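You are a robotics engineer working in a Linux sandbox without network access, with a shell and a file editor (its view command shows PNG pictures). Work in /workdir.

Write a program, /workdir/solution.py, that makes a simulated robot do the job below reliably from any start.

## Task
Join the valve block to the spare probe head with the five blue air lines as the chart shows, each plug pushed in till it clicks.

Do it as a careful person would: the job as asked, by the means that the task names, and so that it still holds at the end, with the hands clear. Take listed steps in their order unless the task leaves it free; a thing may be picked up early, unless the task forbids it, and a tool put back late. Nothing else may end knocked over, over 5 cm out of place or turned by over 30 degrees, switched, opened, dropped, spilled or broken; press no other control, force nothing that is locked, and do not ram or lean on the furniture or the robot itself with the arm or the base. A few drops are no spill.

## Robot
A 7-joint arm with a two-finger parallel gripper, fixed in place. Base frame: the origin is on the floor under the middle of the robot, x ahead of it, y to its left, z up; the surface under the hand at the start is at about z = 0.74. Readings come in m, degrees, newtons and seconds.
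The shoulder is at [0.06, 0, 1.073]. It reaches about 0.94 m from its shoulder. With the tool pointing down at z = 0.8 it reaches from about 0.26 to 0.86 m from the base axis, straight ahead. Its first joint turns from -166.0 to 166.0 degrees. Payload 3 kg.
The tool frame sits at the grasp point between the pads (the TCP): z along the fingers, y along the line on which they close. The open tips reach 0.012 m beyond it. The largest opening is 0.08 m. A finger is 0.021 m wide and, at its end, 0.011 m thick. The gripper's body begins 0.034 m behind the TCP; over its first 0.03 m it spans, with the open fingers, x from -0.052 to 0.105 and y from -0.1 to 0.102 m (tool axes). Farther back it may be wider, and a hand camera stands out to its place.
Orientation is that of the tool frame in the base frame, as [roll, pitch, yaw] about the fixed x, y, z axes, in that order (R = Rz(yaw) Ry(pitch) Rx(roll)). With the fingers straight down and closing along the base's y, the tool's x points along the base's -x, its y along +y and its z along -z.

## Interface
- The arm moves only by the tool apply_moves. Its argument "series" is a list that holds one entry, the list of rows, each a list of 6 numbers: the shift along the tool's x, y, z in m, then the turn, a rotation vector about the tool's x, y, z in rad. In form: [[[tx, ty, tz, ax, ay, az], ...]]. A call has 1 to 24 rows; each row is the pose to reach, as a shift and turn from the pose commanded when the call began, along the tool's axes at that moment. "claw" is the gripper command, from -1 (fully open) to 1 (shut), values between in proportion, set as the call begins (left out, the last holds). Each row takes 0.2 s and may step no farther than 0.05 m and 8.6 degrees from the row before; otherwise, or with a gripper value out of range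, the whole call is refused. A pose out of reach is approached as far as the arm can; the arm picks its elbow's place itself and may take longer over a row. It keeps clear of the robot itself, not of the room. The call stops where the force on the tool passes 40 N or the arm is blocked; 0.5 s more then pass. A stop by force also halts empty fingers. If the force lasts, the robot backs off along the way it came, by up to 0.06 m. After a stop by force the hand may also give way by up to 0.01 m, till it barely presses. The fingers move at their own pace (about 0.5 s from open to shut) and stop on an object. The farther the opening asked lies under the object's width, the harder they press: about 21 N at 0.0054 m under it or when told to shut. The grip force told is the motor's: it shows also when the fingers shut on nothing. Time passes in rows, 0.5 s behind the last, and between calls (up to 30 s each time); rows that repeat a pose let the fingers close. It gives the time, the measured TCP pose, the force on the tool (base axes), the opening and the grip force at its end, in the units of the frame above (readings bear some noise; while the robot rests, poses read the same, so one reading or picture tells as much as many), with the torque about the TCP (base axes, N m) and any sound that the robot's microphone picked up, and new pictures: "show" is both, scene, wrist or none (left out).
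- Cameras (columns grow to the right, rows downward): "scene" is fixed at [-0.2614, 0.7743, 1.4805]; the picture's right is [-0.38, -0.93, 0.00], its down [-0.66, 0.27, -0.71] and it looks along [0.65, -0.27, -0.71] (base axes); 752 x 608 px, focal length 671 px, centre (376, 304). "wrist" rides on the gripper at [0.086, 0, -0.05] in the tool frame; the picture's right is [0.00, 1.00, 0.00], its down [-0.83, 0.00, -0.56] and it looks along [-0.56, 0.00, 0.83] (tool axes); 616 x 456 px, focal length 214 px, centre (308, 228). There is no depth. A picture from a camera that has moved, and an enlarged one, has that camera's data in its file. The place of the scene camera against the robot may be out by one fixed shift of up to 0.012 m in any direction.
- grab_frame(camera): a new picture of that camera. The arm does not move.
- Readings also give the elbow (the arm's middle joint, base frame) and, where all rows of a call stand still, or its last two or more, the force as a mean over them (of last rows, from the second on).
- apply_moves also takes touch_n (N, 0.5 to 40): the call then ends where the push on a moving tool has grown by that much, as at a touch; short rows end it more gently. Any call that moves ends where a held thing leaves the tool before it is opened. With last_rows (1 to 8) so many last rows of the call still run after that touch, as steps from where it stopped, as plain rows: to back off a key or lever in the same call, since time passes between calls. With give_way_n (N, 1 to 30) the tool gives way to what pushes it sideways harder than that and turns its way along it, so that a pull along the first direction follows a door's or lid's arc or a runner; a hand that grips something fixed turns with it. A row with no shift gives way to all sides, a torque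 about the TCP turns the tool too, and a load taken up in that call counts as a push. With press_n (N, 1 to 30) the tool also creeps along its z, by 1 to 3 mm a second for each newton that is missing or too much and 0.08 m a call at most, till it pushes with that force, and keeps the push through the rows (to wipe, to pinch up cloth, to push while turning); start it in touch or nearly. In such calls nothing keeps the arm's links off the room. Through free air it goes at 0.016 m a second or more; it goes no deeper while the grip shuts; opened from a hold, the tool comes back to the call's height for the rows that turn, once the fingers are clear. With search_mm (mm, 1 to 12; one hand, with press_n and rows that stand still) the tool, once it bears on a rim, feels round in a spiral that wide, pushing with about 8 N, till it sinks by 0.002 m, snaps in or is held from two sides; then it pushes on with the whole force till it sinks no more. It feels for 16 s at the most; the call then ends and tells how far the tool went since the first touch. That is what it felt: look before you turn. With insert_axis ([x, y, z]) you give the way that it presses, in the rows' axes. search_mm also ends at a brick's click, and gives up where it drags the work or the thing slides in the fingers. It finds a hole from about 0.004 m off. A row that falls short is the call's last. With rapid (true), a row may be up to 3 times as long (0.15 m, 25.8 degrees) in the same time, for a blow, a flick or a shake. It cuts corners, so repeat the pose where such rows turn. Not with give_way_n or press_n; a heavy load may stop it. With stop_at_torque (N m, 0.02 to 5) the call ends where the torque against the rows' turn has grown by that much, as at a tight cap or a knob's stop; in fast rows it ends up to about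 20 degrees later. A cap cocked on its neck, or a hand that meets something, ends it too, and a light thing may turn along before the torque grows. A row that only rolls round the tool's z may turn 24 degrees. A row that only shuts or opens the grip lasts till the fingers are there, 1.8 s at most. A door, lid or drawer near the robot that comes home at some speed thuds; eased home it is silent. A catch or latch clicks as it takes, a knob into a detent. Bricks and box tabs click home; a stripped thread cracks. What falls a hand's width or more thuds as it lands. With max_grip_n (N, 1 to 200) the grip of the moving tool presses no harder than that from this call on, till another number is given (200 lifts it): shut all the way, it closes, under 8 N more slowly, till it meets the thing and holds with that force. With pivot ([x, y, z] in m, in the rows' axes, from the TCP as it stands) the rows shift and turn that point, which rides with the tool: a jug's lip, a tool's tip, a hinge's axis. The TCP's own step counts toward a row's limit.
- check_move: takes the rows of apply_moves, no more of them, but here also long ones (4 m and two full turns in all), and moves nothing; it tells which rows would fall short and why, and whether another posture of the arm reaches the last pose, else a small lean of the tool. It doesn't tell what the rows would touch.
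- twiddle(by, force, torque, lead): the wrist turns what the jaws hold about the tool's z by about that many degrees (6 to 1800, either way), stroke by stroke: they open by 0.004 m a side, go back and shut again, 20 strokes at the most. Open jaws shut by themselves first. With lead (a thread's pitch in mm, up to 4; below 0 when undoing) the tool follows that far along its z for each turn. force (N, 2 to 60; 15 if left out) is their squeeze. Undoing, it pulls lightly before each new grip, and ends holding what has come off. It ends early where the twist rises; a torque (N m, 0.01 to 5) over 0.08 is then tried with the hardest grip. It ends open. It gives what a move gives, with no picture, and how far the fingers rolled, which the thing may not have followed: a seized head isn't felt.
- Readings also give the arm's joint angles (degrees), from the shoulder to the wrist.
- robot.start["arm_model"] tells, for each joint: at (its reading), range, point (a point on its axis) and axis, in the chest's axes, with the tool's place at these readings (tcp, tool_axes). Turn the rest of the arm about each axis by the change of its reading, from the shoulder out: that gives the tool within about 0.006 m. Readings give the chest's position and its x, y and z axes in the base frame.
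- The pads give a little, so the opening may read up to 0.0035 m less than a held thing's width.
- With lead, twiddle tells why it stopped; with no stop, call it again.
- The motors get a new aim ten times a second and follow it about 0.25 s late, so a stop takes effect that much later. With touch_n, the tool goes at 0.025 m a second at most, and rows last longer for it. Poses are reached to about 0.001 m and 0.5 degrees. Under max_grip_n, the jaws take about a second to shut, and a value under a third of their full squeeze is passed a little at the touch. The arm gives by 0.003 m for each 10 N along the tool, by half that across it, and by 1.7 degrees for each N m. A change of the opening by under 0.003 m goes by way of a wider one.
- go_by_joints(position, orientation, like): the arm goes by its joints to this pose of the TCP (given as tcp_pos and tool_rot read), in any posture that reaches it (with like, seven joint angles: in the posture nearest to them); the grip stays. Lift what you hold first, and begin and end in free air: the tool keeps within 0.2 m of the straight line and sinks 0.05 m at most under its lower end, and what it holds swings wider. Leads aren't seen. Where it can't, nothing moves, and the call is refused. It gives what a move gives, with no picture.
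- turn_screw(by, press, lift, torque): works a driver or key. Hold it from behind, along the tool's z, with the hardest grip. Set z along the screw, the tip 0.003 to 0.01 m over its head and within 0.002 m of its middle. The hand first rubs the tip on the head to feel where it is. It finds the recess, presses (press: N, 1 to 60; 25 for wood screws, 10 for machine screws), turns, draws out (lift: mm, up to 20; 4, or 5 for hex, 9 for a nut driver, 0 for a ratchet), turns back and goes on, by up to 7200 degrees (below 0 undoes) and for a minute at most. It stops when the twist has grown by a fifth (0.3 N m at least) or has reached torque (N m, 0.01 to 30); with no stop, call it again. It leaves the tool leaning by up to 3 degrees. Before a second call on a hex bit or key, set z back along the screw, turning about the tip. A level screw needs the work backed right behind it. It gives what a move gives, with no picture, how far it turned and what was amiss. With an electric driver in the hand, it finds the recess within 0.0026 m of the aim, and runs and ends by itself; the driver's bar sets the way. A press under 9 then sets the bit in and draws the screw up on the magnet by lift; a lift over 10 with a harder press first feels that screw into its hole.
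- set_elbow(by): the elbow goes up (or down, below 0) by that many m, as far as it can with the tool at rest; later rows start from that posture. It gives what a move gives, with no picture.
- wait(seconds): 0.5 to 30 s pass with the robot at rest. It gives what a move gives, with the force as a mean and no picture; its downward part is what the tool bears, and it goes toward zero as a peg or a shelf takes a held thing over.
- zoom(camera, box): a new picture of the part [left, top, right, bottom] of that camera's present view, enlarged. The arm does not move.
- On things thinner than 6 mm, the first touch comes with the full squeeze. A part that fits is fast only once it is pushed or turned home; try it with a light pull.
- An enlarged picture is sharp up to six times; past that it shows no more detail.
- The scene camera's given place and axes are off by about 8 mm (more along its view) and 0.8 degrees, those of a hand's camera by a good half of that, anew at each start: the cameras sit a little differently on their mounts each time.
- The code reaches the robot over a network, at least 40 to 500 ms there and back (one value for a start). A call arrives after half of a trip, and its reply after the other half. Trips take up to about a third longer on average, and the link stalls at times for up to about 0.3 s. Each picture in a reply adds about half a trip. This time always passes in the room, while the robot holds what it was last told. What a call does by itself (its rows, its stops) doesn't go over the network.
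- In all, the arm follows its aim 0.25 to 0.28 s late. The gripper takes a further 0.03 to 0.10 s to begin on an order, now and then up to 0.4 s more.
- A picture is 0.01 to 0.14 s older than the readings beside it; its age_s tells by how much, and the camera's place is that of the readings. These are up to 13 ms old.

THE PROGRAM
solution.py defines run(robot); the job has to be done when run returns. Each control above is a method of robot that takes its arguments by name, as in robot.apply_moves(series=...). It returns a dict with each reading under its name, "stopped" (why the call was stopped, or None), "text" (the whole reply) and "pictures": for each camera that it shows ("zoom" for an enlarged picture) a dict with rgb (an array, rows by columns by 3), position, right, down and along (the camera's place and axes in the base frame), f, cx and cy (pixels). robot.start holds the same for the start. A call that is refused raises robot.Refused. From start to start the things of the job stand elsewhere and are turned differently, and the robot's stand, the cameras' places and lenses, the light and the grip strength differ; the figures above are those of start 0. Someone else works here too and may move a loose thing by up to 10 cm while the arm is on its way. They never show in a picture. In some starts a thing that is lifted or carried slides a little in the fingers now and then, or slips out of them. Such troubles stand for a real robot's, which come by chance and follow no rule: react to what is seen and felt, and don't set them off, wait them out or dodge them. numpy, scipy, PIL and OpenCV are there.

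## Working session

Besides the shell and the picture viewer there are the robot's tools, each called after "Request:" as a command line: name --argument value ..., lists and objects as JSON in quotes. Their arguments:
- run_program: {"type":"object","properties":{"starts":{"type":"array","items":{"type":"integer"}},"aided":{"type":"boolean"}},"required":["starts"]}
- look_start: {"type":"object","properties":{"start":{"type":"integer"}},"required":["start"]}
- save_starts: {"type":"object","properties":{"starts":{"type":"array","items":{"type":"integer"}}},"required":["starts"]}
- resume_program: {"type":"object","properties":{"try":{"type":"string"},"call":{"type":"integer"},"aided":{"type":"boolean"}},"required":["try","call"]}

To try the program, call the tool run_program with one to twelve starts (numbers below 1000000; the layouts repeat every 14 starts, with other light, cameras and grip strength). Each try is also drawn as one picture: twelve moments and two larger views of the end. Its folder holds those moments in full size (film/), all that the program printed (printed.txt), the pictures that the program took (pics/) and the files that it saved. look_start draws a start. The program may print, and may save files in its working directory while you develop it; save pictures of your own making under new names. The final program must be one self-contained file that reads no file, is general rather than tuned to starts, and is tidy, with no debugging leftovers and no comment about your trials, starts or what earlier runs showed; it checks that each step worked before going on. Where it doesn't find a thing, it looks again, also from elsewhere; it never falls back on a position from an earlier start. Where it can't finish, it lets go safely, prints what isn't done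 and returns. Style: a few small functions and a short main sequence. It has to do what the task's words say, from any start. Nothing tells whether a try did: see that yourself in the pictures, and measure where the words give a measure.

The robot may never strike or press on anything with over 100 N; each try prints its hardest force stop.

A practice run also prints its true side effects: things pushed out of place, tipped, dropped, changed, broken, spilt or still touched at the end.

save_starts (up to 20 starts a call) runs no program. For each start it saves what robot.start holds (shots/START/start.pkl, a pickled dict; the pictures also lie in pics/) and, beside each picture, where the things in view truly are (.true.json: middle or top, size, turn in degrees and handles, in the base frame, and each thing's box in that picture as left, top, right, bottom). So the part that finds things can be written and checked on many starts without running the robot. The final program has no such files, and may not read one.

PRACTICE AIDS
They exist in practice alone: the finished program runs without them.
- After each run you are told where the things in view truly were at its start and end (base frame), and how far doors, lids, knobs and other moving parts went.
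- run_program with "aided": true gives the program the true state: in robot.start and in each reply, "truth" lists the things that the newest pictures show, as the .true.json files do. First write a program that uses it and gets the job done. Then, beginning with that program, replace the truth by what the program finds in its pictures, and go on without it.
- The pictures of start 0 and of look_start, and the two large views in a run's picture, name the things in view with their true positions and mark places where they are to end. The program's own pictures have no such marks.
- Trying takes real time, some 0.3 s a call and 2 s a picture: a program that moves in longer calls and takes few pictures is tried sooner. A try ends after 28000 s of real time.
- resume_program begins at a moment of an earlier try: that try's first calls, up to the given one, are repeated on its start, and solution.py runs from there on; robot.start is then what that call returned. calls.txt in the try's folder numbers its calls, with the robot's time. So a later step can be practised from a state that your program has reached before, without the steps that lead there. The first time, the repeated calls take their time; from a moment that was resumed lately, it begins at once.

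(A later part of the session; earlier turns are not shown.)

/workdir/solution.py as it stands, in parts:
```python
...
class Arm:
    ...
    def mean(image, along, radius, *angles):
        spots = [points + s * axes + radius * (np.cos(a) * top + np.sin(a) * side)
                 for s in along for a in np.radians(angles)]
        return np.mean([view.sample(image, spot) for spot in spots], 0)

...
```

Request:
run_program --starts '[194,195,196,197,198,199,200,201,202,203,204,205]'

```text
start 194: the program ran to its end; ended at 756 s after 454 calls; force stops 0; side effects: none; picture: runs/054_start194/film.png
truly, at the start (base frame, m): blue air line middle [0.198, 0.378, 0.743]; air line plug middle [0.076, 0.494, 0.746], turned 139.0 degrees; air line plug middle [0.313, 0.254, 0.746], turned 134.0 degrees; blue air line middle [0.146, 0.457, 0.743]; air line plug middle [0.009, 0.553, 0.746], turned 131.0 degrees; air line plug middle [0.273, 0.347, 0.746], turned 129.0 degrees; blue air line middle [0.172, 0.574, 0.744]; air line plug middle [0.093, 0.722, 0.746], turned 107.0 degrees; air line plug middle [0.245, 0.424, 0.746], turned 153.0 degrees; blue air line middle [0.254, 0.432, 0.744]; air line plug middle [0.15, 0.562, 0.747], turned -42.0 degrees; air line plug middle [0.334, 0.284, 0.746], turned 105.0 degrees; blue air line middle [0.187, 0.551, 0.743]; air line plug middle [0.04, 0.634, 0.746], turned 146.0 degrees; air line plug middle [0.333, 0.467, 0.746], turned 134.0 degrees; spring retainer middle [-0.038, 0.618, 0.757], turned -45.0 degrees
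truly, at the end (base frame, m): blue air line middle [0.345, 0.647, 0.87]; air line plug middle [0.265, 0.611, 0.785], turned 16.0 degrees; air line plug middle [0.412, 0.599, 0.861], turned -99.0 degrees; blue air line middle [0.403, 0.59, 0.876]; air line plug middle [0.334, 0.544, 0.785], turned 9.0 degrees; air line plug middle [0.457, 0.554, 0.861], turned -91.0 degrees; blue air line middle [0.405, 0.573, 0.87]; air line plug middle [0.367, 0.645, 0.861], turned 93.0 degrees; air line plug middle [0.367, 0.51, 0.785], turned -167.0 degrees; blue air line middle [0.272, 0.709, 0.883]; air line plug middle [0.321, 0.69, 0.861], turned 82.0 degrees; air line plug middle [0.231, 0.645, 0.785], turned -162.0 degrees; blue air line middle [0.307, 0.639, 0.863]; air line plug middle [0.299, 0.577, 0.785], turned 36.0 degrees; air line plug middle [0.276, 0.735, 0.861], turned -89.0 degrees; spring retainer middle [-0.038, 0.618, 0.757], turned -45.0 degrees
All five lines are joined.

start 195: the program ran to its end; ended at 931 s after 469 calls; force stops 0; side effects: none; picture: runs/054_start195/film.png
truly, at the start (base frame, m): blue air line middle [0.017, 0.456, 0.743]; air line plug middle [-0.101, 0.576, 0.746], turned 138.0 degrees; air line plug middle [0.131, 0.331, 0.746], turned 129.0 degrees; blue air line middle [0.049, 0.5, 0.743]; air line plug middle [-0.079, 0.611, 0.746], turned 136.0 degrees; air line plug middle [0.172, 0.384, 0.746], turned 130.0 degrees; blue air line middle [0.02, 0.586, 0.743]; air line plug middle [-0.1, 0.705, 0.746], turned 132.0 degrees; air line plug middle [0.136, 0.463, 0.746], turned 127.0 degrees; blue air line middle [0.15, 0.555, 0.743]; air line plug middle [0.021, 0.662, 0.746], turned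 127.0 degrees; air line plug middle [0.275, 0.442, 0.746], turned 114.0 degrees; blue air line middle [0.036, 0.599, 0.746]; air line plug middle [0.007, 0.746, 0.746], turned 134.0 degrees; air line plug middle [-0.041, 0.464, 0.746], turned -135.0 degrees; rod cap middle [0.27, 0.331, 0.754], turned -45.0 degrees
truly, at the end (base frame, m): blue air line middle [0.267, 0.653, 0.868]; air line plug middle [0.225, 0.715, 0.861], turned 84.0 degrees; air line plug middle [0.226, 0.58, 0.785], turned -167.0 degrees; blue air line middle [0.203, 0.716, 0.873]; air line plug middle [0.27, 0.67, 0.861], turned 88.0 degrees; air line plug middle [0.124, 0.682, 0.785], turned -164.0 degrees; blue air line middle [0.139, 0.782, 0.875]; air line plug middle [0.18, 0.761, 0.861], turned 31.0 degrees; air line plug middle [0.09, 0.716, 0.785], turned -140.0 degrees; blue air line middle [0.176, 0.733, 0.872]; air line plug middle [0.134, 0.806, 0.861], turned 82.0 degrees; air line plug middle [0.158, 0.648, 0.785], turned -146.0 degrees; blue air line middle [0.262, 0.662, 0.876]; air line plug middle [0.316, 0.625, 0.861], turned 92.0 degrees; air line plug middle [0.192, 0.614, 0.785], turned -151.0 degrees; spring retainer middle [-0.18, 0.689, 0.757], turned -45.0 degrees
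All five lines are joined.

start 196: the program ran to its end; ended at 800 s after 478 calls; force stops 0; side effects: none; picture: runs/054_start196/film.png
truly, at the start (base frame, m): blue air line middle [0.216, 0.482, 0.743]; air line plug middle [0.096, 0.601, 0.746], turned 132.0 degrees; air line plug middle [0.33, 0.358, 0.746], turned 126.0 degrees; blue air line middle [0.285, 0.466, 0.743]; air line plug middle [0.179, 0.598, 0.746], turned 126.0 degrees; air line plug middle [0.385, 0.331, 0.746], turned 120.0 degrees; blue air line middle [0.234, 0.566, 0.743]; air line plug middle [0.12, 0.69, 0.746], turned 130.0 degrees; air line plug middle [0.345, 0.438, 0.746], turned 124.0 degrees; blue air line middle [0.275, 0.612, 0.743]; air line plug middle [0.152, 0.728, 0.746], turned 134.0 degrees; air line plug middle [0.393, 0.492, 0.746], turned 128.0 degrees; blue air line middle [0.295, 0.654, 0.743]; air line plug middle [0.168, 0.765, 0.746], turned 136.0 degrees; air line plug middle [0.418, 0.539, 0.746], turned 130.0 degrees; spring retainer middle [0.033, 0.689, 0.757], turned -45.0 degrees
truly, at the end (base frame, m): blue air line middle [0.345, 0.779, 0.883]; air line plug middle [0.392, 0.761, 0.861], turned 89.0 degrees; air line plug middle [0.302, 0.716, 0.785], turned -167.0 degrees; blue air line middle [0.476, 0.661, 0.876]; air line plug middle [0.528, 0.625, 0.861], turned 87.0 degrees; air line plug middle [0.404, 0.614, 0.785], turned -155.0 degrees; blue air line middle [0.416, 0.717, 0.872]; air line plug middle [0.336, 0.682, 0.785], turned 17.0 degrees; air line plug middle [0.483, 0.67, 0.861], turned -90.0 degrees; blue air line middle [0.479, 0.655, 0.869]; air line plug middle [0.437, 0.715, 0.861], turned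 89.0 degrees; air line plug middle [0.438, 0.58, 0.785], turned -168.0 degrees; blue air line middle [0.386, 0.735, 0.877]; air line plug middle [0.37, 0.648, 0.785], turned 38.0 degrees; air line plug middle [0.347, 0.806, 0.861], turned -148.0 degrees; spring retainer middle [0.033, 0.689, 0.757], turned -45.0 degrees
All five lines are joined.

start 197: the program ran to its end; ended at 1040 s after 488 calls; force stops 0; side effects: none; picture: runs/054_start197/film.png
truly, at the start (base frame, m): blue air line middle [0.052, 0.526, 0.743]; air line plug middle [-0.068, 0.644, 0.746], turned 133.0 degrees; air line plug middle [0.169, 0.404, 0.746], turned 127.0 degrees; blue air line middle [0.112, 0.51, 0.743]; air line plug middle [-0.005, 0.632, 0.746], turned 131.0 degrees; air line plug middle [0.225, 0.384, 0.746], turned 125.0 degrees; blue air line middle [0.135, 0.551, 0.743]; air line plug middle [0.014, 0.669, 0.746], turned 133.0 degrees; air line plug middle [0.252, 0.429, 0.746], turned 127.0 degrees; blue air line middle [0.126, 0.643, 0.743]; air line plug middle [0.031, 0.782, 0.746], turned 121.0 degrees; air line plug middle [0.216, 0.5, 0.746], turned 116.0 degrees; blue air line middle [0.2, 0.619, 0.743]; air line plug middle [0.079, 0.737, 0.746], turned 132.0 degrees; air line plug middle [0.316, 0.496, 0.746], turned 127.0 degrees; bearing shell middle [0.287, 0.292, 0.75], turned -45.0 degrees
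truly, at the end (base frame, m): blue air line middle [0.203, 0.778, 0.885]; air line plug middle [0.251, 0.761, 0.861], turned 87.0 degrees; air line plug middle [0.161, 0.716, 0.785], turned -167.0 degrees; blue air line middle [0.273, 0.716, 0.874]; air line plug middle [0.341, 0.67, 0.861], turned 90.0 degrees; air line plug middle [0.195, 0.682, 0.785], turned -163.0 degrees; blue air line middle [0.33, 0.663, 0.878]; air line plug middle [0.386, 0.625, 0.861], turned 87.0 degrees; air line plug middle [0.263, 0.614, 0.785], turned -145.0 degrees; blue air line middle [0.336, 0.653, 0.871]; air line plug middle [0.296, 0.58, 0.786], turned 10.0 degrees; air line plug middle [0.296, 0.715, 0.861], turned -100.0 degrees; blue air line middle [0.242, 0.743, 0.869]; air line plug middle [0.205, 0.806, 0.861], turned 79.0 degrees; air line plug middle [0.229, 0.648, 0.785], turned -150.0 degrees; spring retainer middle [-0.109, 0.689, 0.757], turned -45.0 degrees
Line E-3: the plug is unclear from close by.
All five lines are joined.

start 198: the program ran to its end; ended at 1203 s after 633 calls; force stops 0; side effects: none; picture: runs/054_start198/film.png
truly, at the start (base frame, m): blue air line middle [0.003, 0.46, 0.743]; air line plug middle [-0.117, 0.579, 0.746], turned 132.0 degrees; air line plug middle [0.119, 0.338, 0.746], turned 127.0 degrees; blue air line middle [0.07, 0.468, 0.743]; air line plug middle [-0.042, 0.594, 0.746], turned 129.0 degrees; air line plug middle [0.177, 0.338, 0.746], turned 123.0 degrees; blue air line middle [0.043, 0.537, 0.743]; air line plug middle [-0.075, 0.658, 0.746], turned 132.0 degrees; air line plug middle [0.157, 0.413, 0.746], turned 126.0 degrees; blue air line middle [0.099, 0.558, 0.743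]; air line plug middle [-0.028, 0.669, 0.746], turned 136.0 degrees; air line plug middle [0.222, 0.442, 0.746], turned 130.0 degrees; blue air line middle [0.196, 0.651, 0.743]; air line plug middle [0.061, 0.753, 0.746], turned 31.0 degrees; air line plug middle [0.327, 0.545, 0.747], turned -77.0 degrees; rod cap middle [0.305, 0.296, 0.754], turned -45.0 degrees
truly, at the end (base frame, m): blue air line middle [0.169, 0.743, 0.882]; air line plug middle [0.215, 0.725, 0.861], turned 78.0 degrees; air line plug middle [0.125, 0.681, 0.785], turned -167.0 degrees; blue air line middle [0.242, 0.682, 0.871]; air line plug middle [0.159, 0.647, 0.785], turned 18.0 degrees; air line plug middle [0.306, 0.635, 0.861], turned -91.0 degrees; blue air line middle [0.3, 0.626, 0.876]; air line plug middle [0.351, 0.589, 0.861], turned 84.0 degrees; air line plug middle [0.227, 0.579, 0.785], turned -145.0 degrees; blue air line middle [0.3, 0.622, 0.869]; air line plug middle [0.26, 0.68, 0.861], turned 91.0 degrees; air line plug middle [0.261, 0.545, 0.785], turned -162.0 degrees; blue air line middle [0.198, 0.652, 0.743]; air line plug middle [0.082, 0.769, 0.748], turned -125.0 degrees; air line plug middle [0.329, 0.548, 0.747], turned 56.0 degrees; spring retainer middle [-0.144, 0.653, 0.757], turned -45.0 degrees
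Line D-5: the line is caught.
Line C-1: the line has slipped out of the fingers.
Line C-1: the fingers closed on nothing.
Line C-1: the line is caught.
Line C-1: the line has slipped out of the fingers.
Line C-1: the line is caught.
Line C-1: the line has slipped out of the fingers.
Line C-1: the line has slipped out of the fingers.
Line C-1: the fingers closed on nothing.
Line C-1: no plug lies where it can be taken.
Line C-1: no plug lies where it can be taken.
Line C-1: no plug lies where it can be taken.
Line C-1: no plug lies where it can be taken.
Line C-1: no plug lies where it can be taken.
Line C-1: no plug lies where it can be taken.
Line C-1: no plug lies where it can be taken.
Line C-1: no plug lies where it can be taken.
Not done: C-1.

start 199: the program ran to its end; ended at 862 s after 483 calls; force stops 0; side effects: none; picture: runs/054_start199/film.png
truly, at the start (base frame, m): blue air line middle [0.356, 0.266, 0.743]; air line plug middle [0.353, 0.435, 0.746], turned 90.0 degrees; air line plug middle [0.356, 0.097, 0.746], turned 85.0 degrees; blue air line middle [0.319, 0.174, 0.743]; air line plug middle [0.319, 0.343, 0.746], turned 87.0 degrees; air line plug middle [0.313, 0.005, 0.746], turned 81.0 degrees; blue air line middle [0.448, 0.136, 0.762]; air line plug middle [0.574, 0.223, 0.753], turned 167.0 degrees; air line plug middle [0.369, -0.002, 0.746], turned 39.0 degrees; blue air line middle [0.418, 0.19, 0.743]; air line plug middle [0.411, 0.359, 0.746], turned 90.0 degrees; air line plug middle [0.42, 0.021, 0.746], turned 85.0 degrees; blue air line middle [0.44, 0.257, 0.743]; air line plug middle [0.432, 0.426, 0.746], turned 90.0 degrees; air line plug middle [0.443, 0.089, 0.746], turned 84.0 degrees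; rod cap middle [0.375, -0.106, 0.754], turned -90.0 degrees
truly, at the end (base frame, m): blue air line middle [0.598, 0.214, 0.87]; air line plug middle [0.615, 0.132, 0.861], turned 48.0 degrees; air line plug middle [0.52, 0.245, 0.785], turned 169.0 degrees; blue air line middle [0.599, 0.306, 0.88]; air line plug middle [0.615, 0.26, 0.861], turned 38.0 degrees; air line plug middle [0.52, 0.293, 0.785], turned 153.0 degrees; blue air line middle [0.601, 0.128, 0.881]; air line plug middle [0.615, 0.069, 0.862], turned -3.0 degrees; air line plug middle [0.52, 0.149, 0.785], turned 159.0 degrees; blue air line middle [0.584, 0.115, 0.869]; air line plug middle [0.616, 0.196, 0.862], turned 47.0 degrees; air line plug middle [0.52, 0.101, 0.785], turned 151.0 degrees; blue air line middle [0.594, 0.243, 0.881]; air line plug middle [0.52, 0.196, 0.785], turned -12.0 degrees; air line plug middle [0.615, 0.325, 0.861], turned 165.0 degrees; spring retainer middle [0.31, 0.464, 0.757], turned -90.0 degrees
All five lines are joined.

start 200: the program ran to its end; ended at 800 s after 430 calls; force stops 0; side effects: none; picture: runs/054_start200/film.png
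truly, at the start (base frame, m): blue air line middle [0.153, 0.475, 0.743]; air line plug middle [0.032, 0.593, 0.746], turned 133.0 degrees; air line plug middle [0.27, 0.353, 0.746], turned 127.0 degrees; blue air line middle [0.207, 0.475, 0.743]; air line plug middle [0.081, 0.588, 0.746], turned 135.0 degrees; air line plug middle [0.328, 0.357, 0.746], turned 129.0 degrees; blue air line middle [0.22, 0.52, 0.743]; air line plug middle [0.097, 0.636, 0.746], turned 134.0 degrees; air line plug middle [0.339, 0.4, 0.746], turned 128.0 degrees; blue air line middle [0.271, 0.519, 0.743]; air line plug middle [0.148, 0.634, 0.746], turned 134.0 degrees; air line plug middle [0.39, 0.399, 0.746], turned 128.0 degrees; blue air line middle [0.228, 0.583, 0.743]; air line plug middle [0.096, 0.687, 0.746], turned 139.0 degrees; air line plug middle [0.357, 0.473, 0.746], turned 133.0 degrees; rod cap middle [0.447, 0.296, 0.754], turned -45.0 degrees
truly, at the end (base frame, m): blue air line middle [0.379, 0.672, 0.89]; air line plug middle [0.447, 0.635, 0.861], turned 92.0 degrees; air line plug middle [0.301, 0.647, 0.786], turned -160.0 degrees; blue air line middle [0.436, 0.624, 0.88]; air line plug middle [0.369, 0.579, 0.785], turned 13.0 degrees; air line plug middle [0.492, 0.589, 0.861], turned -92.0 degrees; blue air line middle [0.305, 0.743, 0.885]; air line plug middle [0.357, 0.725, 0.862], turned 94.0 degrees; air line plug middle [0.267, 0.681, 0.785], turned -156.0 degrees; blue air line middle [0.343, 0.675, 0.863]; air line plug middle [0.335, 0.613, 0.785], turned 35.0 degrees; air line plug middle [0.312, 0.771, 0.862], turned -92.0 degrees; blue air line middle [0.437, 0.611, 0.876]; air line plug middle [0.403, 0.545, 0.785], turned 12.0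 degrees; air line plug middle [0.402, 0.68, 0.861], turned -91.0 degrees; spring retainer middle [-0.003, 0.653, 0.757], turned -45.0 degrees
All five lines are joined.

start 201: the program ran to its end; ended at 815 s after 489 calls; force stops 0; side effects: none; picture: runs/054_start201/film.png
truly, at the start (base frame, m): blue air line middle [0.066, 0.501, 0.743]; air line plug middle [-0.037, 0.633, 0.746], turned 132.0 degrees; air line plug middle [0.156, 0.361, 0.746], turned 124.0 degrees; blue air line middle [0.133, 0.407, 0.744]; air line plug middle [0.024, 0.535, 0.747], turned -12.0 degrees; air line plug middle [0.242, 0.279, 0.746], turned 88.0 degrees; blue air line middle [0.132, 0.48, 0.743]; air line plug middle [0.01, 0.598, 0.746], turned 133.0 degrees; air line plug middle [0.249, 0.359, 0.746], turned 123.0 degrees; blue air line middle [0.192, 0.467, 0.743]; air line plug middle [0.069, 0.583, 0.746], turned 134.0 degrees; air line plug middle [0.31, 0.347, 0.746], turned 128.0 degrees; blue air line middle [0.248, 0.521, 0.743]; air line plug middle [0.116, 0.627, 0.746], turned 143.0 degrees; air line plug middle [0.38, 0.415, 0.746], turned 143.0 degrees; bearing shell middle [0.287, 0.222, 0.75], turned -45.0 degrees
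truly, at the end (base frame, m): blue air line middle [0.272, 0.644, 0.872]; air line plug middle [0.341, 0.599, 0.861], turned 90.0 degrees; air line plug middle [0.195, 0.611, 0.785], turned -153.0 degrees; blue air line middle [0.337, 0.588, 0.878]; air line plug middle [0.386, 0.554, 0.862], turned 30.0 degrees; air line plug middle [0.263, 0.544, 0.785], turned -157.0 degrees; blue air line middle [0.211, 0.714, 0.872]; air line plug middle [0.251, 0.69, 0.861], turned 91.0 degrees; air line plug middle [0.16, 0.645, 0.786], turned -161.0 degrees; blue air line middle [0.338, 0.58, 0.866]; air line plug middle [0.296, 0.644, 0.861], turned 90.0 degrees; air line plug middle [0.297, 0.51, 0.785], turned -165.0 degrees; blue air line middle [0.236, 0.678, 0.872]; air line plug middle [0.205, 0.735, 0.861], turned 30.0 degrees; air line plug middle [0.228, 0.577, 0.785], turned -152.0 degrees; spring retainer middle [-0.109, 0.618, 0.757], turned -45.0 degrees
All five lines are joined.

start 202: the program ran to its end; ended at 801 s after 466 calls; force stops 0; side effects: none; picture: runs/054_start202/film.png
truly, at the start (base frame, m): blue air line middle [0.056, 0.447, 0.743]; air line plug middle [-0.064, 0.566, 0.746], turned 132.0 degrees; air line plug middle [0.171, 0.324, 0.746], turned 127.0 degrees; blue air line middle [0.116, 0.453, 0.743]; air line plug middle [-0.004, 0.572, 0.746], turned 132.0 degrees; air line plug middle [0.232, 0.331, 0.746], turned 127.0 degrees; blue air line middle [0.15, 0.492, 0.743]; air line plug middle [0.017, 0.596, 0.746], turned 138.0 degrees; air line plug middle [0.279, 0.384, 0.746], turned 131.0 degrees; blue air line middle [0.093, 0.576, 0.743]; air line plug middle [-0.027, 0.695, 0.746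], turned 133.0 degrees; air line plug middle [0.207, 0.452, 0.746], turned 124.0 degrees; blue air line middle [0.123, 0.608, 0.743]; air line plug middle [0.013, 0.736, 0.746], turned 128.0 degrees; air line plug middle [0.229, 0.477, 0.746], turned 122.0 degrees; air line chart middle [0.382, 0.777, 0.953], turned -45.0 degrees
truly, at the end (base frame, m): blue air line middle [0.238, 0.68, 0.873]; air line plug middle [0.306, 0.635, 0.861], turned 87.0 degrees; air line plug middle [0.159, 0.647, 0.785], turned -158.0 degrees; blue air line middle [0.297, 0.626, 0.878]; air line plug middle [0.351, 0.589, 0.861], turned 91.0 degrees; air line plug middle [0.227, 0.579, 0.785], turned -176.0 degrees; blue air line middle [0.166, 0.749, 0.868]; air line plug middle [0.125, 0.681, 0.785], turned 18.0 degrees; air line plug middle [0.215, 0.725, 0.861], turned -93.0 degrees; blue air line middle [0.3, 0.62, 0.87]; air line plug middle [0.261, 0.545, 0.785], turned 9.0 degrees; air line plug middle [0.26, 0.68, 0.861], turned -89.0 degrees; blue air line middle [0.218, 0.706, 0.867]; air line plug middle [0.17, 0.77, 0.861], turned 89.0 degrees; air line plug middle [0.193, 0.613, 0.785], turned -154.0 degrees; spring retainer middle [-0.144, 0.653, 0.757], turned -45.0 degrees
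All five lines are joined.

start 203: the program ran to its end; ended at 905 s after 628 calls; force stops 0; side effects: none; picture: runs/054_start203/film.png
truly, at the start (base frame, m): blue air line middle [0.136, 0.428, 0.743]; air line plug middle [0.016, 0.548, 0.746], turned 132.0 degrees; air line plug middle [0.251, 0.305, 0.746], turned 127.0 degrees; blue air line middle [0.228, 0.423, 0.744]; air line plug middle [0.105, 0.536, 0.746], turned 3.0 degrees; air line plug middle [0.358, 0.315, 0.746], turned 103.0 degrees; blue air line middle [0.159, 0.498, 0.744]; air line plug middle [0.029, 0.605, 0.746], turned 122.0 degrees; air line plug middle [0.291, 0.4, 0.747], turned -24.0 degrees; blue air line middle [0.241, 0.499, 0.743]; air line plug middle [0.12, 0.617, 0.746], turned 132.0 degrees; air line plug middle [0.357, 0.377, 0.746], turned 127.0 degrees; blue air line middle [0.244, 0.559, 0.743]; air line plug middle [0.131, 0.684, 0.746], turned 129.0 degrees; air line plug middle [0.353, 0.43, 0.746], turned 123.0 degrees; spring retainer middle [-0.038, 0.618, 0.757], turned -45.0 degrees
truly, at the end (base frame, m): blue air line middle [0.345, 0.646, 0.872]; air line plug middle [0.412, 0.599, 0.861], turned 95.0 degrees; air line plug middle [0.265, 0.611, 0.785], turned -155.0 degrees; blue air line middle [0.298, 0.691, 0.855]; air line plug middle [0.232, 0.645, 0.785], turned -171.0 degrees; air line plug middle [0.321, 0.69, 0.861], turned -147.0 degrees; blue air line middle [0.403, 0.592, 0.875]; air line plug middle [0.334, 0.544, 0.785], turned 20.0 degrees; air line plug middle [0.457, 0.554, 0.861], turned -92.0 degrees; blue air line middle [0.408, 0.586, 0.869]; air line plug middle [0.367, 0.645, 0.861], turned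 87.0 degrees; air line plug middle [0.368, 0.51, 0.785], turned -167.0 degrees; blue air line middle [0.312, 0.672, 0.873]; air line plug middle [0.276, 0.735, 0.861], turned 27.0 degrees; air line plug middle [0.299, 0.577, 0.785], turned -143.0 degrees; spring retainer middle [-0.038, 0.618, 0.757], turned -45.0 degrees
Line B-4: no place for the far end is in reach.
All five lines are joined.

start 204: the program ran to its end; ended at 925 s after 496 calls; force stops 0; side effects: none; picture: runs/054_start204/film.png
truly, at the start (base frame, m): blue air line middle [0.112, 0.369, 0.743]; air line plug middle [-0.007, 0.489, 0.746], turned 132.0 degrees; air line plug middle [0.226, 0.245, 0.746], turned 126.0 degrees; blue air line middle [0.116, 0.445, 0.743]; air line plug middle [-0.008, 0.559, 0.746], turned 134.0 degrees; air line plug middle [0.236, 0.326, 0.746], turned 129.0 degrees; blue air line middle [0.132, 0.48, 0.743]; air line plug middle [0.01, 0.598, 0.746], turned 132.0 degrees; air line plug middle [0.249, 0.359, 0.746], turned 123.0 degrees; blue air line middle [0.169, 0.507, 0.743]; air line plug middle [0.05, 0.627, 0.746], turned 132.0 degrees; air line plug middle [0.283, 0.383, 0.746], turned 126.0 degrees; blue air line middle [0.142, 0.564, 0.743]; air line plug middle [0.015, 0.676, 0.746], turned 135.0 degrees; air line plug middle [0.264, 0.447, 0.746], turned 130.0 degrees; spring retainer middle [-0.109, 0.618, 0.757], turned -45.0 degrees
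truly, at the end (base frame, m): blue air line middle [0.273, 0.644, 0.872]; air line plug middle [0.342, 0.6, 0.862], turned 89.0 degrees; air line plug middle [0.195, 0.611, 0.785], turned -160.0 degrees; blue air line middle [0.329, 0.59, 0.879]; air line plug middle [0.263, 0.543, 0.785], turned 14.0 degrees; air line plug middle [0.386, 0.554, 0.861], turned -86.0 degrees; blue air line middle [0.2, 0.709, 0.883]; air line plug middle [0.251, 0.69, 0.861], turned 91.0 degrees; air line plug middle [0.161, 0.645, 0.785], turned -151.0 degrees; blue air line middle [0.332, 0.568, 0.87]; air line plug middle [0.296, 0.645, 0.861], turned 93.0 degrees; air line plug middle [0.297, 0.51, 0.785], turned -167.0 degrees; blue air line middle [0.249, 0.658, 0.872]; air line plug middle [0.229, 0.577, 0.785], turned 36.0 degrees; air line plug middle [0.206, 0.735, 0.861], turned -91.0 degrees; spring retainer middle [-0.109, 0.618, 0.757], turned -45.0 degrees
All five lines are joined.

start 205: the program ran to its end; ended at 901 s after 519 calls; force stops 0; side effects: none; picture: runs/054_start205/film.png
truly, at the start (base frame, m): blue air line middle [0.06, 0.445, 0.743]; air line plug middle [-0.062, 0.562, 0.746], turned 133.0 degrees; air line plug middle [0.178, 0.325, 0.746], turned 128.0 degrees; blue air line middle [0.081, 0.471, 0.743]; air line plug middle [-0.04, 0.589, 0.746], turned 133.0 degrees; air line plug middle [0.197, 0.349, 0.746], turned 127.0 degrees; blue air line middle [0.075, 0.538, 0.743]; air line plug middle [-0.046, 0.655, 0.746], turned 133.0 degrees; air line plug middle [0.193, 0.417, 0.746], turned 127.0 degrees; blue air line middle [0.137, 0.512, 0.743]; air line plug middle [0.021, 0.635, 0.746], turned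 130.0 degrees; air line plug middle [0.248, 0.385, 0.746], turned 125.0 degrees; blue air line middle [0.168, 0.552, 0.743]; air line plug middle [0.057, 0.68, 0.746], turned 128.0 degrees; air line plug middle [0.275, 0.421, 0.746], turned 122.0 degrees; rod cap middle [0.305, 0.296, 0.754], turned -45.0 degrees
truly, at the end (base frame, m): blue air line middle [0.3, 0.622, 0.869]; air line plug middle [0.26, 0.68, 0.861], turned 87.0 degrees; air line plug middle [0.261, 0.545, 0.786], turned -170.0 degrees; blue air line middle [0.167, 0.747, 0.876]; air line plug middle [0.125, 0.681, 0.785], turned 16.0 degrees; air line plug middle [0.215, 0.725, 0.861], turned -89.0 degrees; blue air line middle [0.296, 0.628, 0.875]; air line plug middle [0.228, 0.579, 0.786], turned 29.0 degrees; air line plug middle [0.351, 0.589, 0.862], turned -89.0 degrees; blue air line middle [0.24, 0.682, 0.872]; air line plug middle [0.306, 0.635, 0.861], turned 62.0 degrees; air line plug middle [0.159, 0.647, 0.785], turned -151.0 degrees; blue air line middle [0.21, 0.697, 0.871]; air line plug middle [0.169, 0.77, 0.862], turned 87.0 degrees; air line plug middle [0.193, 0.612, 0.786], turned -145.0 degrees; spring retainer middle [-0.144, 0.653, 0.757], turned -45.0 degrees
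All five lines are joined.
```

Request:
run_program --starts '[206,207]'

```text
start 206: the program ran to its end; ended at 822 s after 468 calls; force stops 1, the hardest at 40 N; side effects: none; picture: runs/055_start206/film.png
truly, at the start (base frame, m): blue air line middle [0.075, 0.4, 0.743]; air line plug middle [-0.047, 0.518, 0.746], turned 133.0 degrees; air line plug middle [0.192, 0.279, 0.746], turned 127.0 degrees; blue air line middle [0.067, 0.467, 0.743]; air line plug middle [-0.054, 0.585, 0.746], turned 133.0 degrees; air line plug middle [0.184, 0.345, 0.746], turned 127.0 degrees; blue air line middle [0.131, 0.474, 0.743]; air line plug middle [0.001, 0.582, 0.746], turned 137.0 degrees; air line plug middle [0.257, 0.362, 0.746], turned 132.0 degrees; blue air line middle [0.16, 0.509, 0.743]; air line plug middle [0.039, 0.626, 0.746], turned 132.0 degrees; air line plug middle [0.277, 0.387, 0.746], turned 123.0 degrees; blue air line middle [0.181, 0.56, 0.743]; air line plug middle [0.063, 0.681, 0.746], turned 131.0 degrees; air line plug middle [0.294, 0.435, 0.746], turned 126.0 degrees; spring retainer middle [-0.109, 0.618, 0.757], turned -45.0 degrees
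truly, at the end (base frame, m): blue air line middle [0.273, 0.644, 0.873]; air line plug middle [0.341, 0.599, 0.861], turned 83.0 degrees; air line plug middle [0.195, 0.611, 0.785], turned -165.0 degrees; blue air line middle [0.336, 0.591, 0.877]; air line plug middle [0.386, 0.554, 0.861], turned 85.0 degrees; air line plug middle [0.263, 0.544, 0.786], turned -165.0 degrees; blue air line middle [0.201, 0.71, 0.879]; air line plug middle [0.161, 0.646, 0.786], turned 3.0 degrees; air line plug middle [0.25, 0.69, 0.862], turned -80.0 degrees; blue air line middle [0.336, 0.584, 0.868]; air line plug middle [0.296, 0.644, 0.861], turned 90.0 degrees; air line plug middle [0.296, 0.509, 0.786], turned -168.0 degrees; blue air line middle [0.245, 0.662, 0.871]; air line plug middle [0.205, 0.735, 0.862], turned 83.0 degrees; air line plug middle [0.228, 0.577, 0.785], turned -153.0 degrees; spring retainer middle [-0.109, 0.618, 0.757], turned -45.0 degrees
All five lines are joined.

start 207: the program ran to its end; ended at 1098 s after 573 calls; force stops 0; side effects: none; picture: runs/055_start207/film.png
truly, at the start (base frame, m): blue air line middle [0.113, 0.498, 0.743]; air line plug middle [-0.012, 0.611, 0.746], turned 135.0 degrees; air line plug middle [0.234, 0.381, 0.746], turned 129.0 degrees; blue air line middle [0.151, 0.591, 0.743]; air line plug middle [0.065, 0.737, 0.747], turned 123.0 degrees; air line plug middle [0.232, 0.443, 0.747], turned 120.0 degrees; blue air line middle [0.238, 0.711, 0.81]; air line plug middle [0.349, 0.81, 0.831], turned 127.0 degrees; air line plug middle [0.178, 0.575, 0.749], turned -17.0 degrees; blue air line middle [0.177, 0.578, 0.744]; air line plug middle [0.036, 0.67, 0.746], turned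 15.0 degrees; air line plug middle [0.312, 0.479, 0.746], turned 92.0 degrees; blue air line middle [0.26, 0.595, 0.743]; air line plug middle [0.143, 0.716, 0.746], turned 131.0 degrees; air line plug middle [0.373, 0.469, 0.746], turned 125.0 degrees; spring retainer middle [-0.038, 0.689, 0.757], turned -45.0 degrees
truly, at the end (base frame, m): blue air line middle [0.341, 0.717, 0.87]; air line plug middle [0.412, 0.67, 0.861], turned 89.0 degrees; air line plug middle [0.265, 0.682, 0.785], turned -165.0 degrees; blue air line middle [0.404, 0.66, 0.877]; air line plug middle [0.457, 0.625, 0.861], turned 89.0 degrees; air line plug middle [0.333, 0.614, 0.785], turned -159.0 degrees; blue air line middle [0.311, 0.724, 0.855]; air line plug middle [0.231, 0.716, 0.785], turned -31.0 degrees; air line plug middle [0.321, 0.761, 0.862], turned -148.0 degrees; blue air line middle [0.404, 0.656, 0.87]; air line plug middle [0.367, 0.58, 0.786], turned 17.0 degrees; air line plug middle [0.366, 0.715, 0.861], turned -93.0 degrees; blue air line middle [0.306, 0.751, 0.87]; air line plug middle [0.276, 0.806, 0.862], turned 30.0 degrees; air line plug middle [0.299, 0.648, 0.785], turned -132.0 degrees; spring retainer middle [-0.038, 0.689, 0.757], turned -45.0 degrees
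Line D-5: the plug is not where it was seen.
Line A-2: the plug is not where it was seen.
All five lines are joined.
```

```bash
cd /workdir; cmp solution.py runs/055_start207/solution.py && echo same; python - <<'E'
import numpy as np
T={194:"265 611 412 599;334 544 457 554;367 510 367 645;231 645 321 690;299 577 276 735",
195:"226 580 225 715;124 682 270 670;90 716 180 761;158 648 134 806;192 614 316 625",
196:"302 716 392 761;404 614 528 625;336 682 483 670;438 580 437 715;370 648 347 806",
197:"161 716 251 761;195 682 341 670;263 614 386 625;296 580 296 715;229 648 205 806",
199:"520 245 615 132;520 293 615 260;520 149 615 69;520 101 616 196;520 196 615 325",
200:"301 647 447 635;369 579 492 589;267 681 357 725;335 613 312 771;403 545 402 680",
201:"195 611 341 599;263 544 386 554;160 645 251 690;297 510 296 644;228 577 205 735",
202:"159 647 306 635;227 579 351 589;125 681 215 725;261 545 260 680;193 613 170 770",
203:"265 611 412 599;232 645 321 690;334 544 457 554;368 510 367 645;299 577 276 735",
204:"195 611 342 600;263 543 386 554;161 645 251 690;297 510 296 645;229 577 206 735",
205:"261 545 260 680;125 681 215 725;228 579 351 589;159 647 306 635;193 612 169 770",
206:"195 611 341 599;263 544 386 554;161 646 250 690;296 509 296 644;228 577 205 735",
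207:"265 682 412 670;333 614 457 625;231 716 321 761;367 580 366 715;299 648 276 806"}
for s,t in T.items():
    P=np.array([[float(v) for v in r.split()] for r in t.split(';')]); a,b=P[:,:2],P[:,2:]
    o=a.mean(0); y=b.mean(0)-o; y/=np.linalg.norm(y); x=np.array([y[1],-y[0]])
    i,j=(a-o)@x/48,(b-o)@x/64
    print(s,sorted('ABCDE'[int(round(u))+2]+str(int(round(v))+3) for u,v in zip(i,j)),round(max(np.abs(i-i.round()).max()*48,np.abs(j-j.round()).max()*64),1))
E
ls runs/055_start206 runs/055_start206/film; grep -v "apply_moves$\|zoom$\|check_move$\|wait$\|go_by_joints$" runs/05[45]_*/calls.txt | head
```

```text
same
194 ['A2', 'B4', 'C1', 'D5', 'E3'] 0.4
195 ['A2', 'B4', 'C1', 'D5', 'E3'] 0.4
196 ['A2', 'B4', 'C1', 'D5', 'E3'] 0.3
197 ['A2', 'B4', 'C1', 'D5', 'E3'] 0.4
199 ['A2', 'B4', 'C1', 'D5', 'E3'] 0.8
200 ['A2', 'B4', 'C1', 'D5', 'E3'] 0.4
201 ['A2', 'B4', 'C1', 'D5', 'E3'] 0.5
202 ['A2', 'B4', 'C1', 'D5', 'E3'] 0.4
203 ['A2', 'B4', 'C1', 'D5', 'E3'] 0.4
204 ['A2', 'B4', 'C1', 'D5', 'E3'] 0.4
205 ['A2', 'B4', 'C1', 'D5', 'E3'] 0.5
206 ['A2', 'B4', 'C1', 'D5', 'E3'] 0.6
207 ['A2', 'B4', 'C1', 'D5', 'E3'] 0.3
runs/055_start206:
calls.txt
film
film.png
pics
printed.txt
solution.py

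runs/055_start206/film:
00_0s.png
01_38s.png
02_72s.png
03_110s.png
04_143s.png
05_207s.png
06_259s.png
07_361s.png
08_451s.png
09_625s.png
10_736s.png
11_822s.png
```

View /workdir/runs/055_start206/film.png

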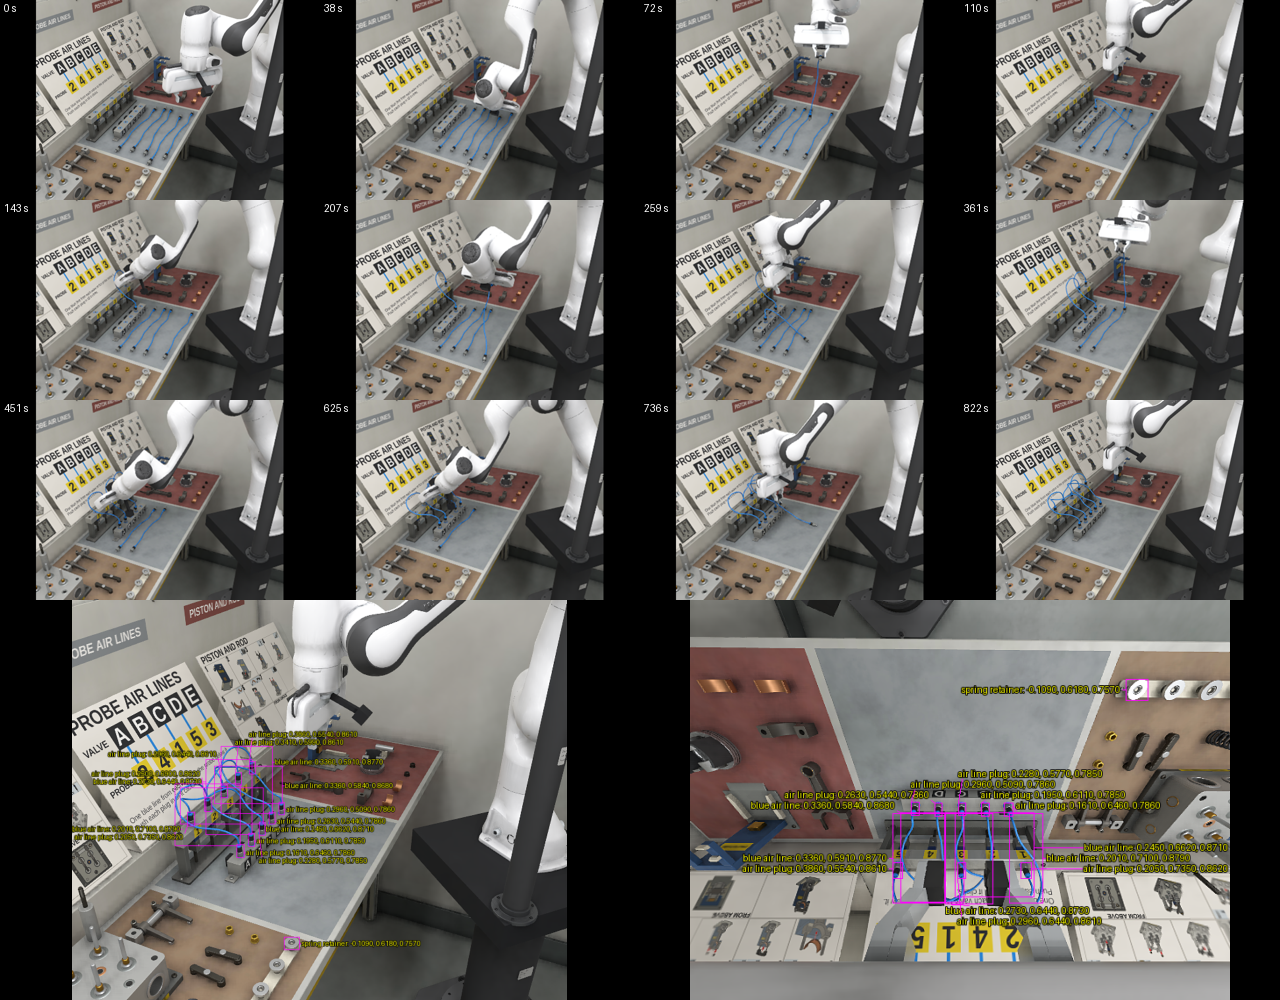

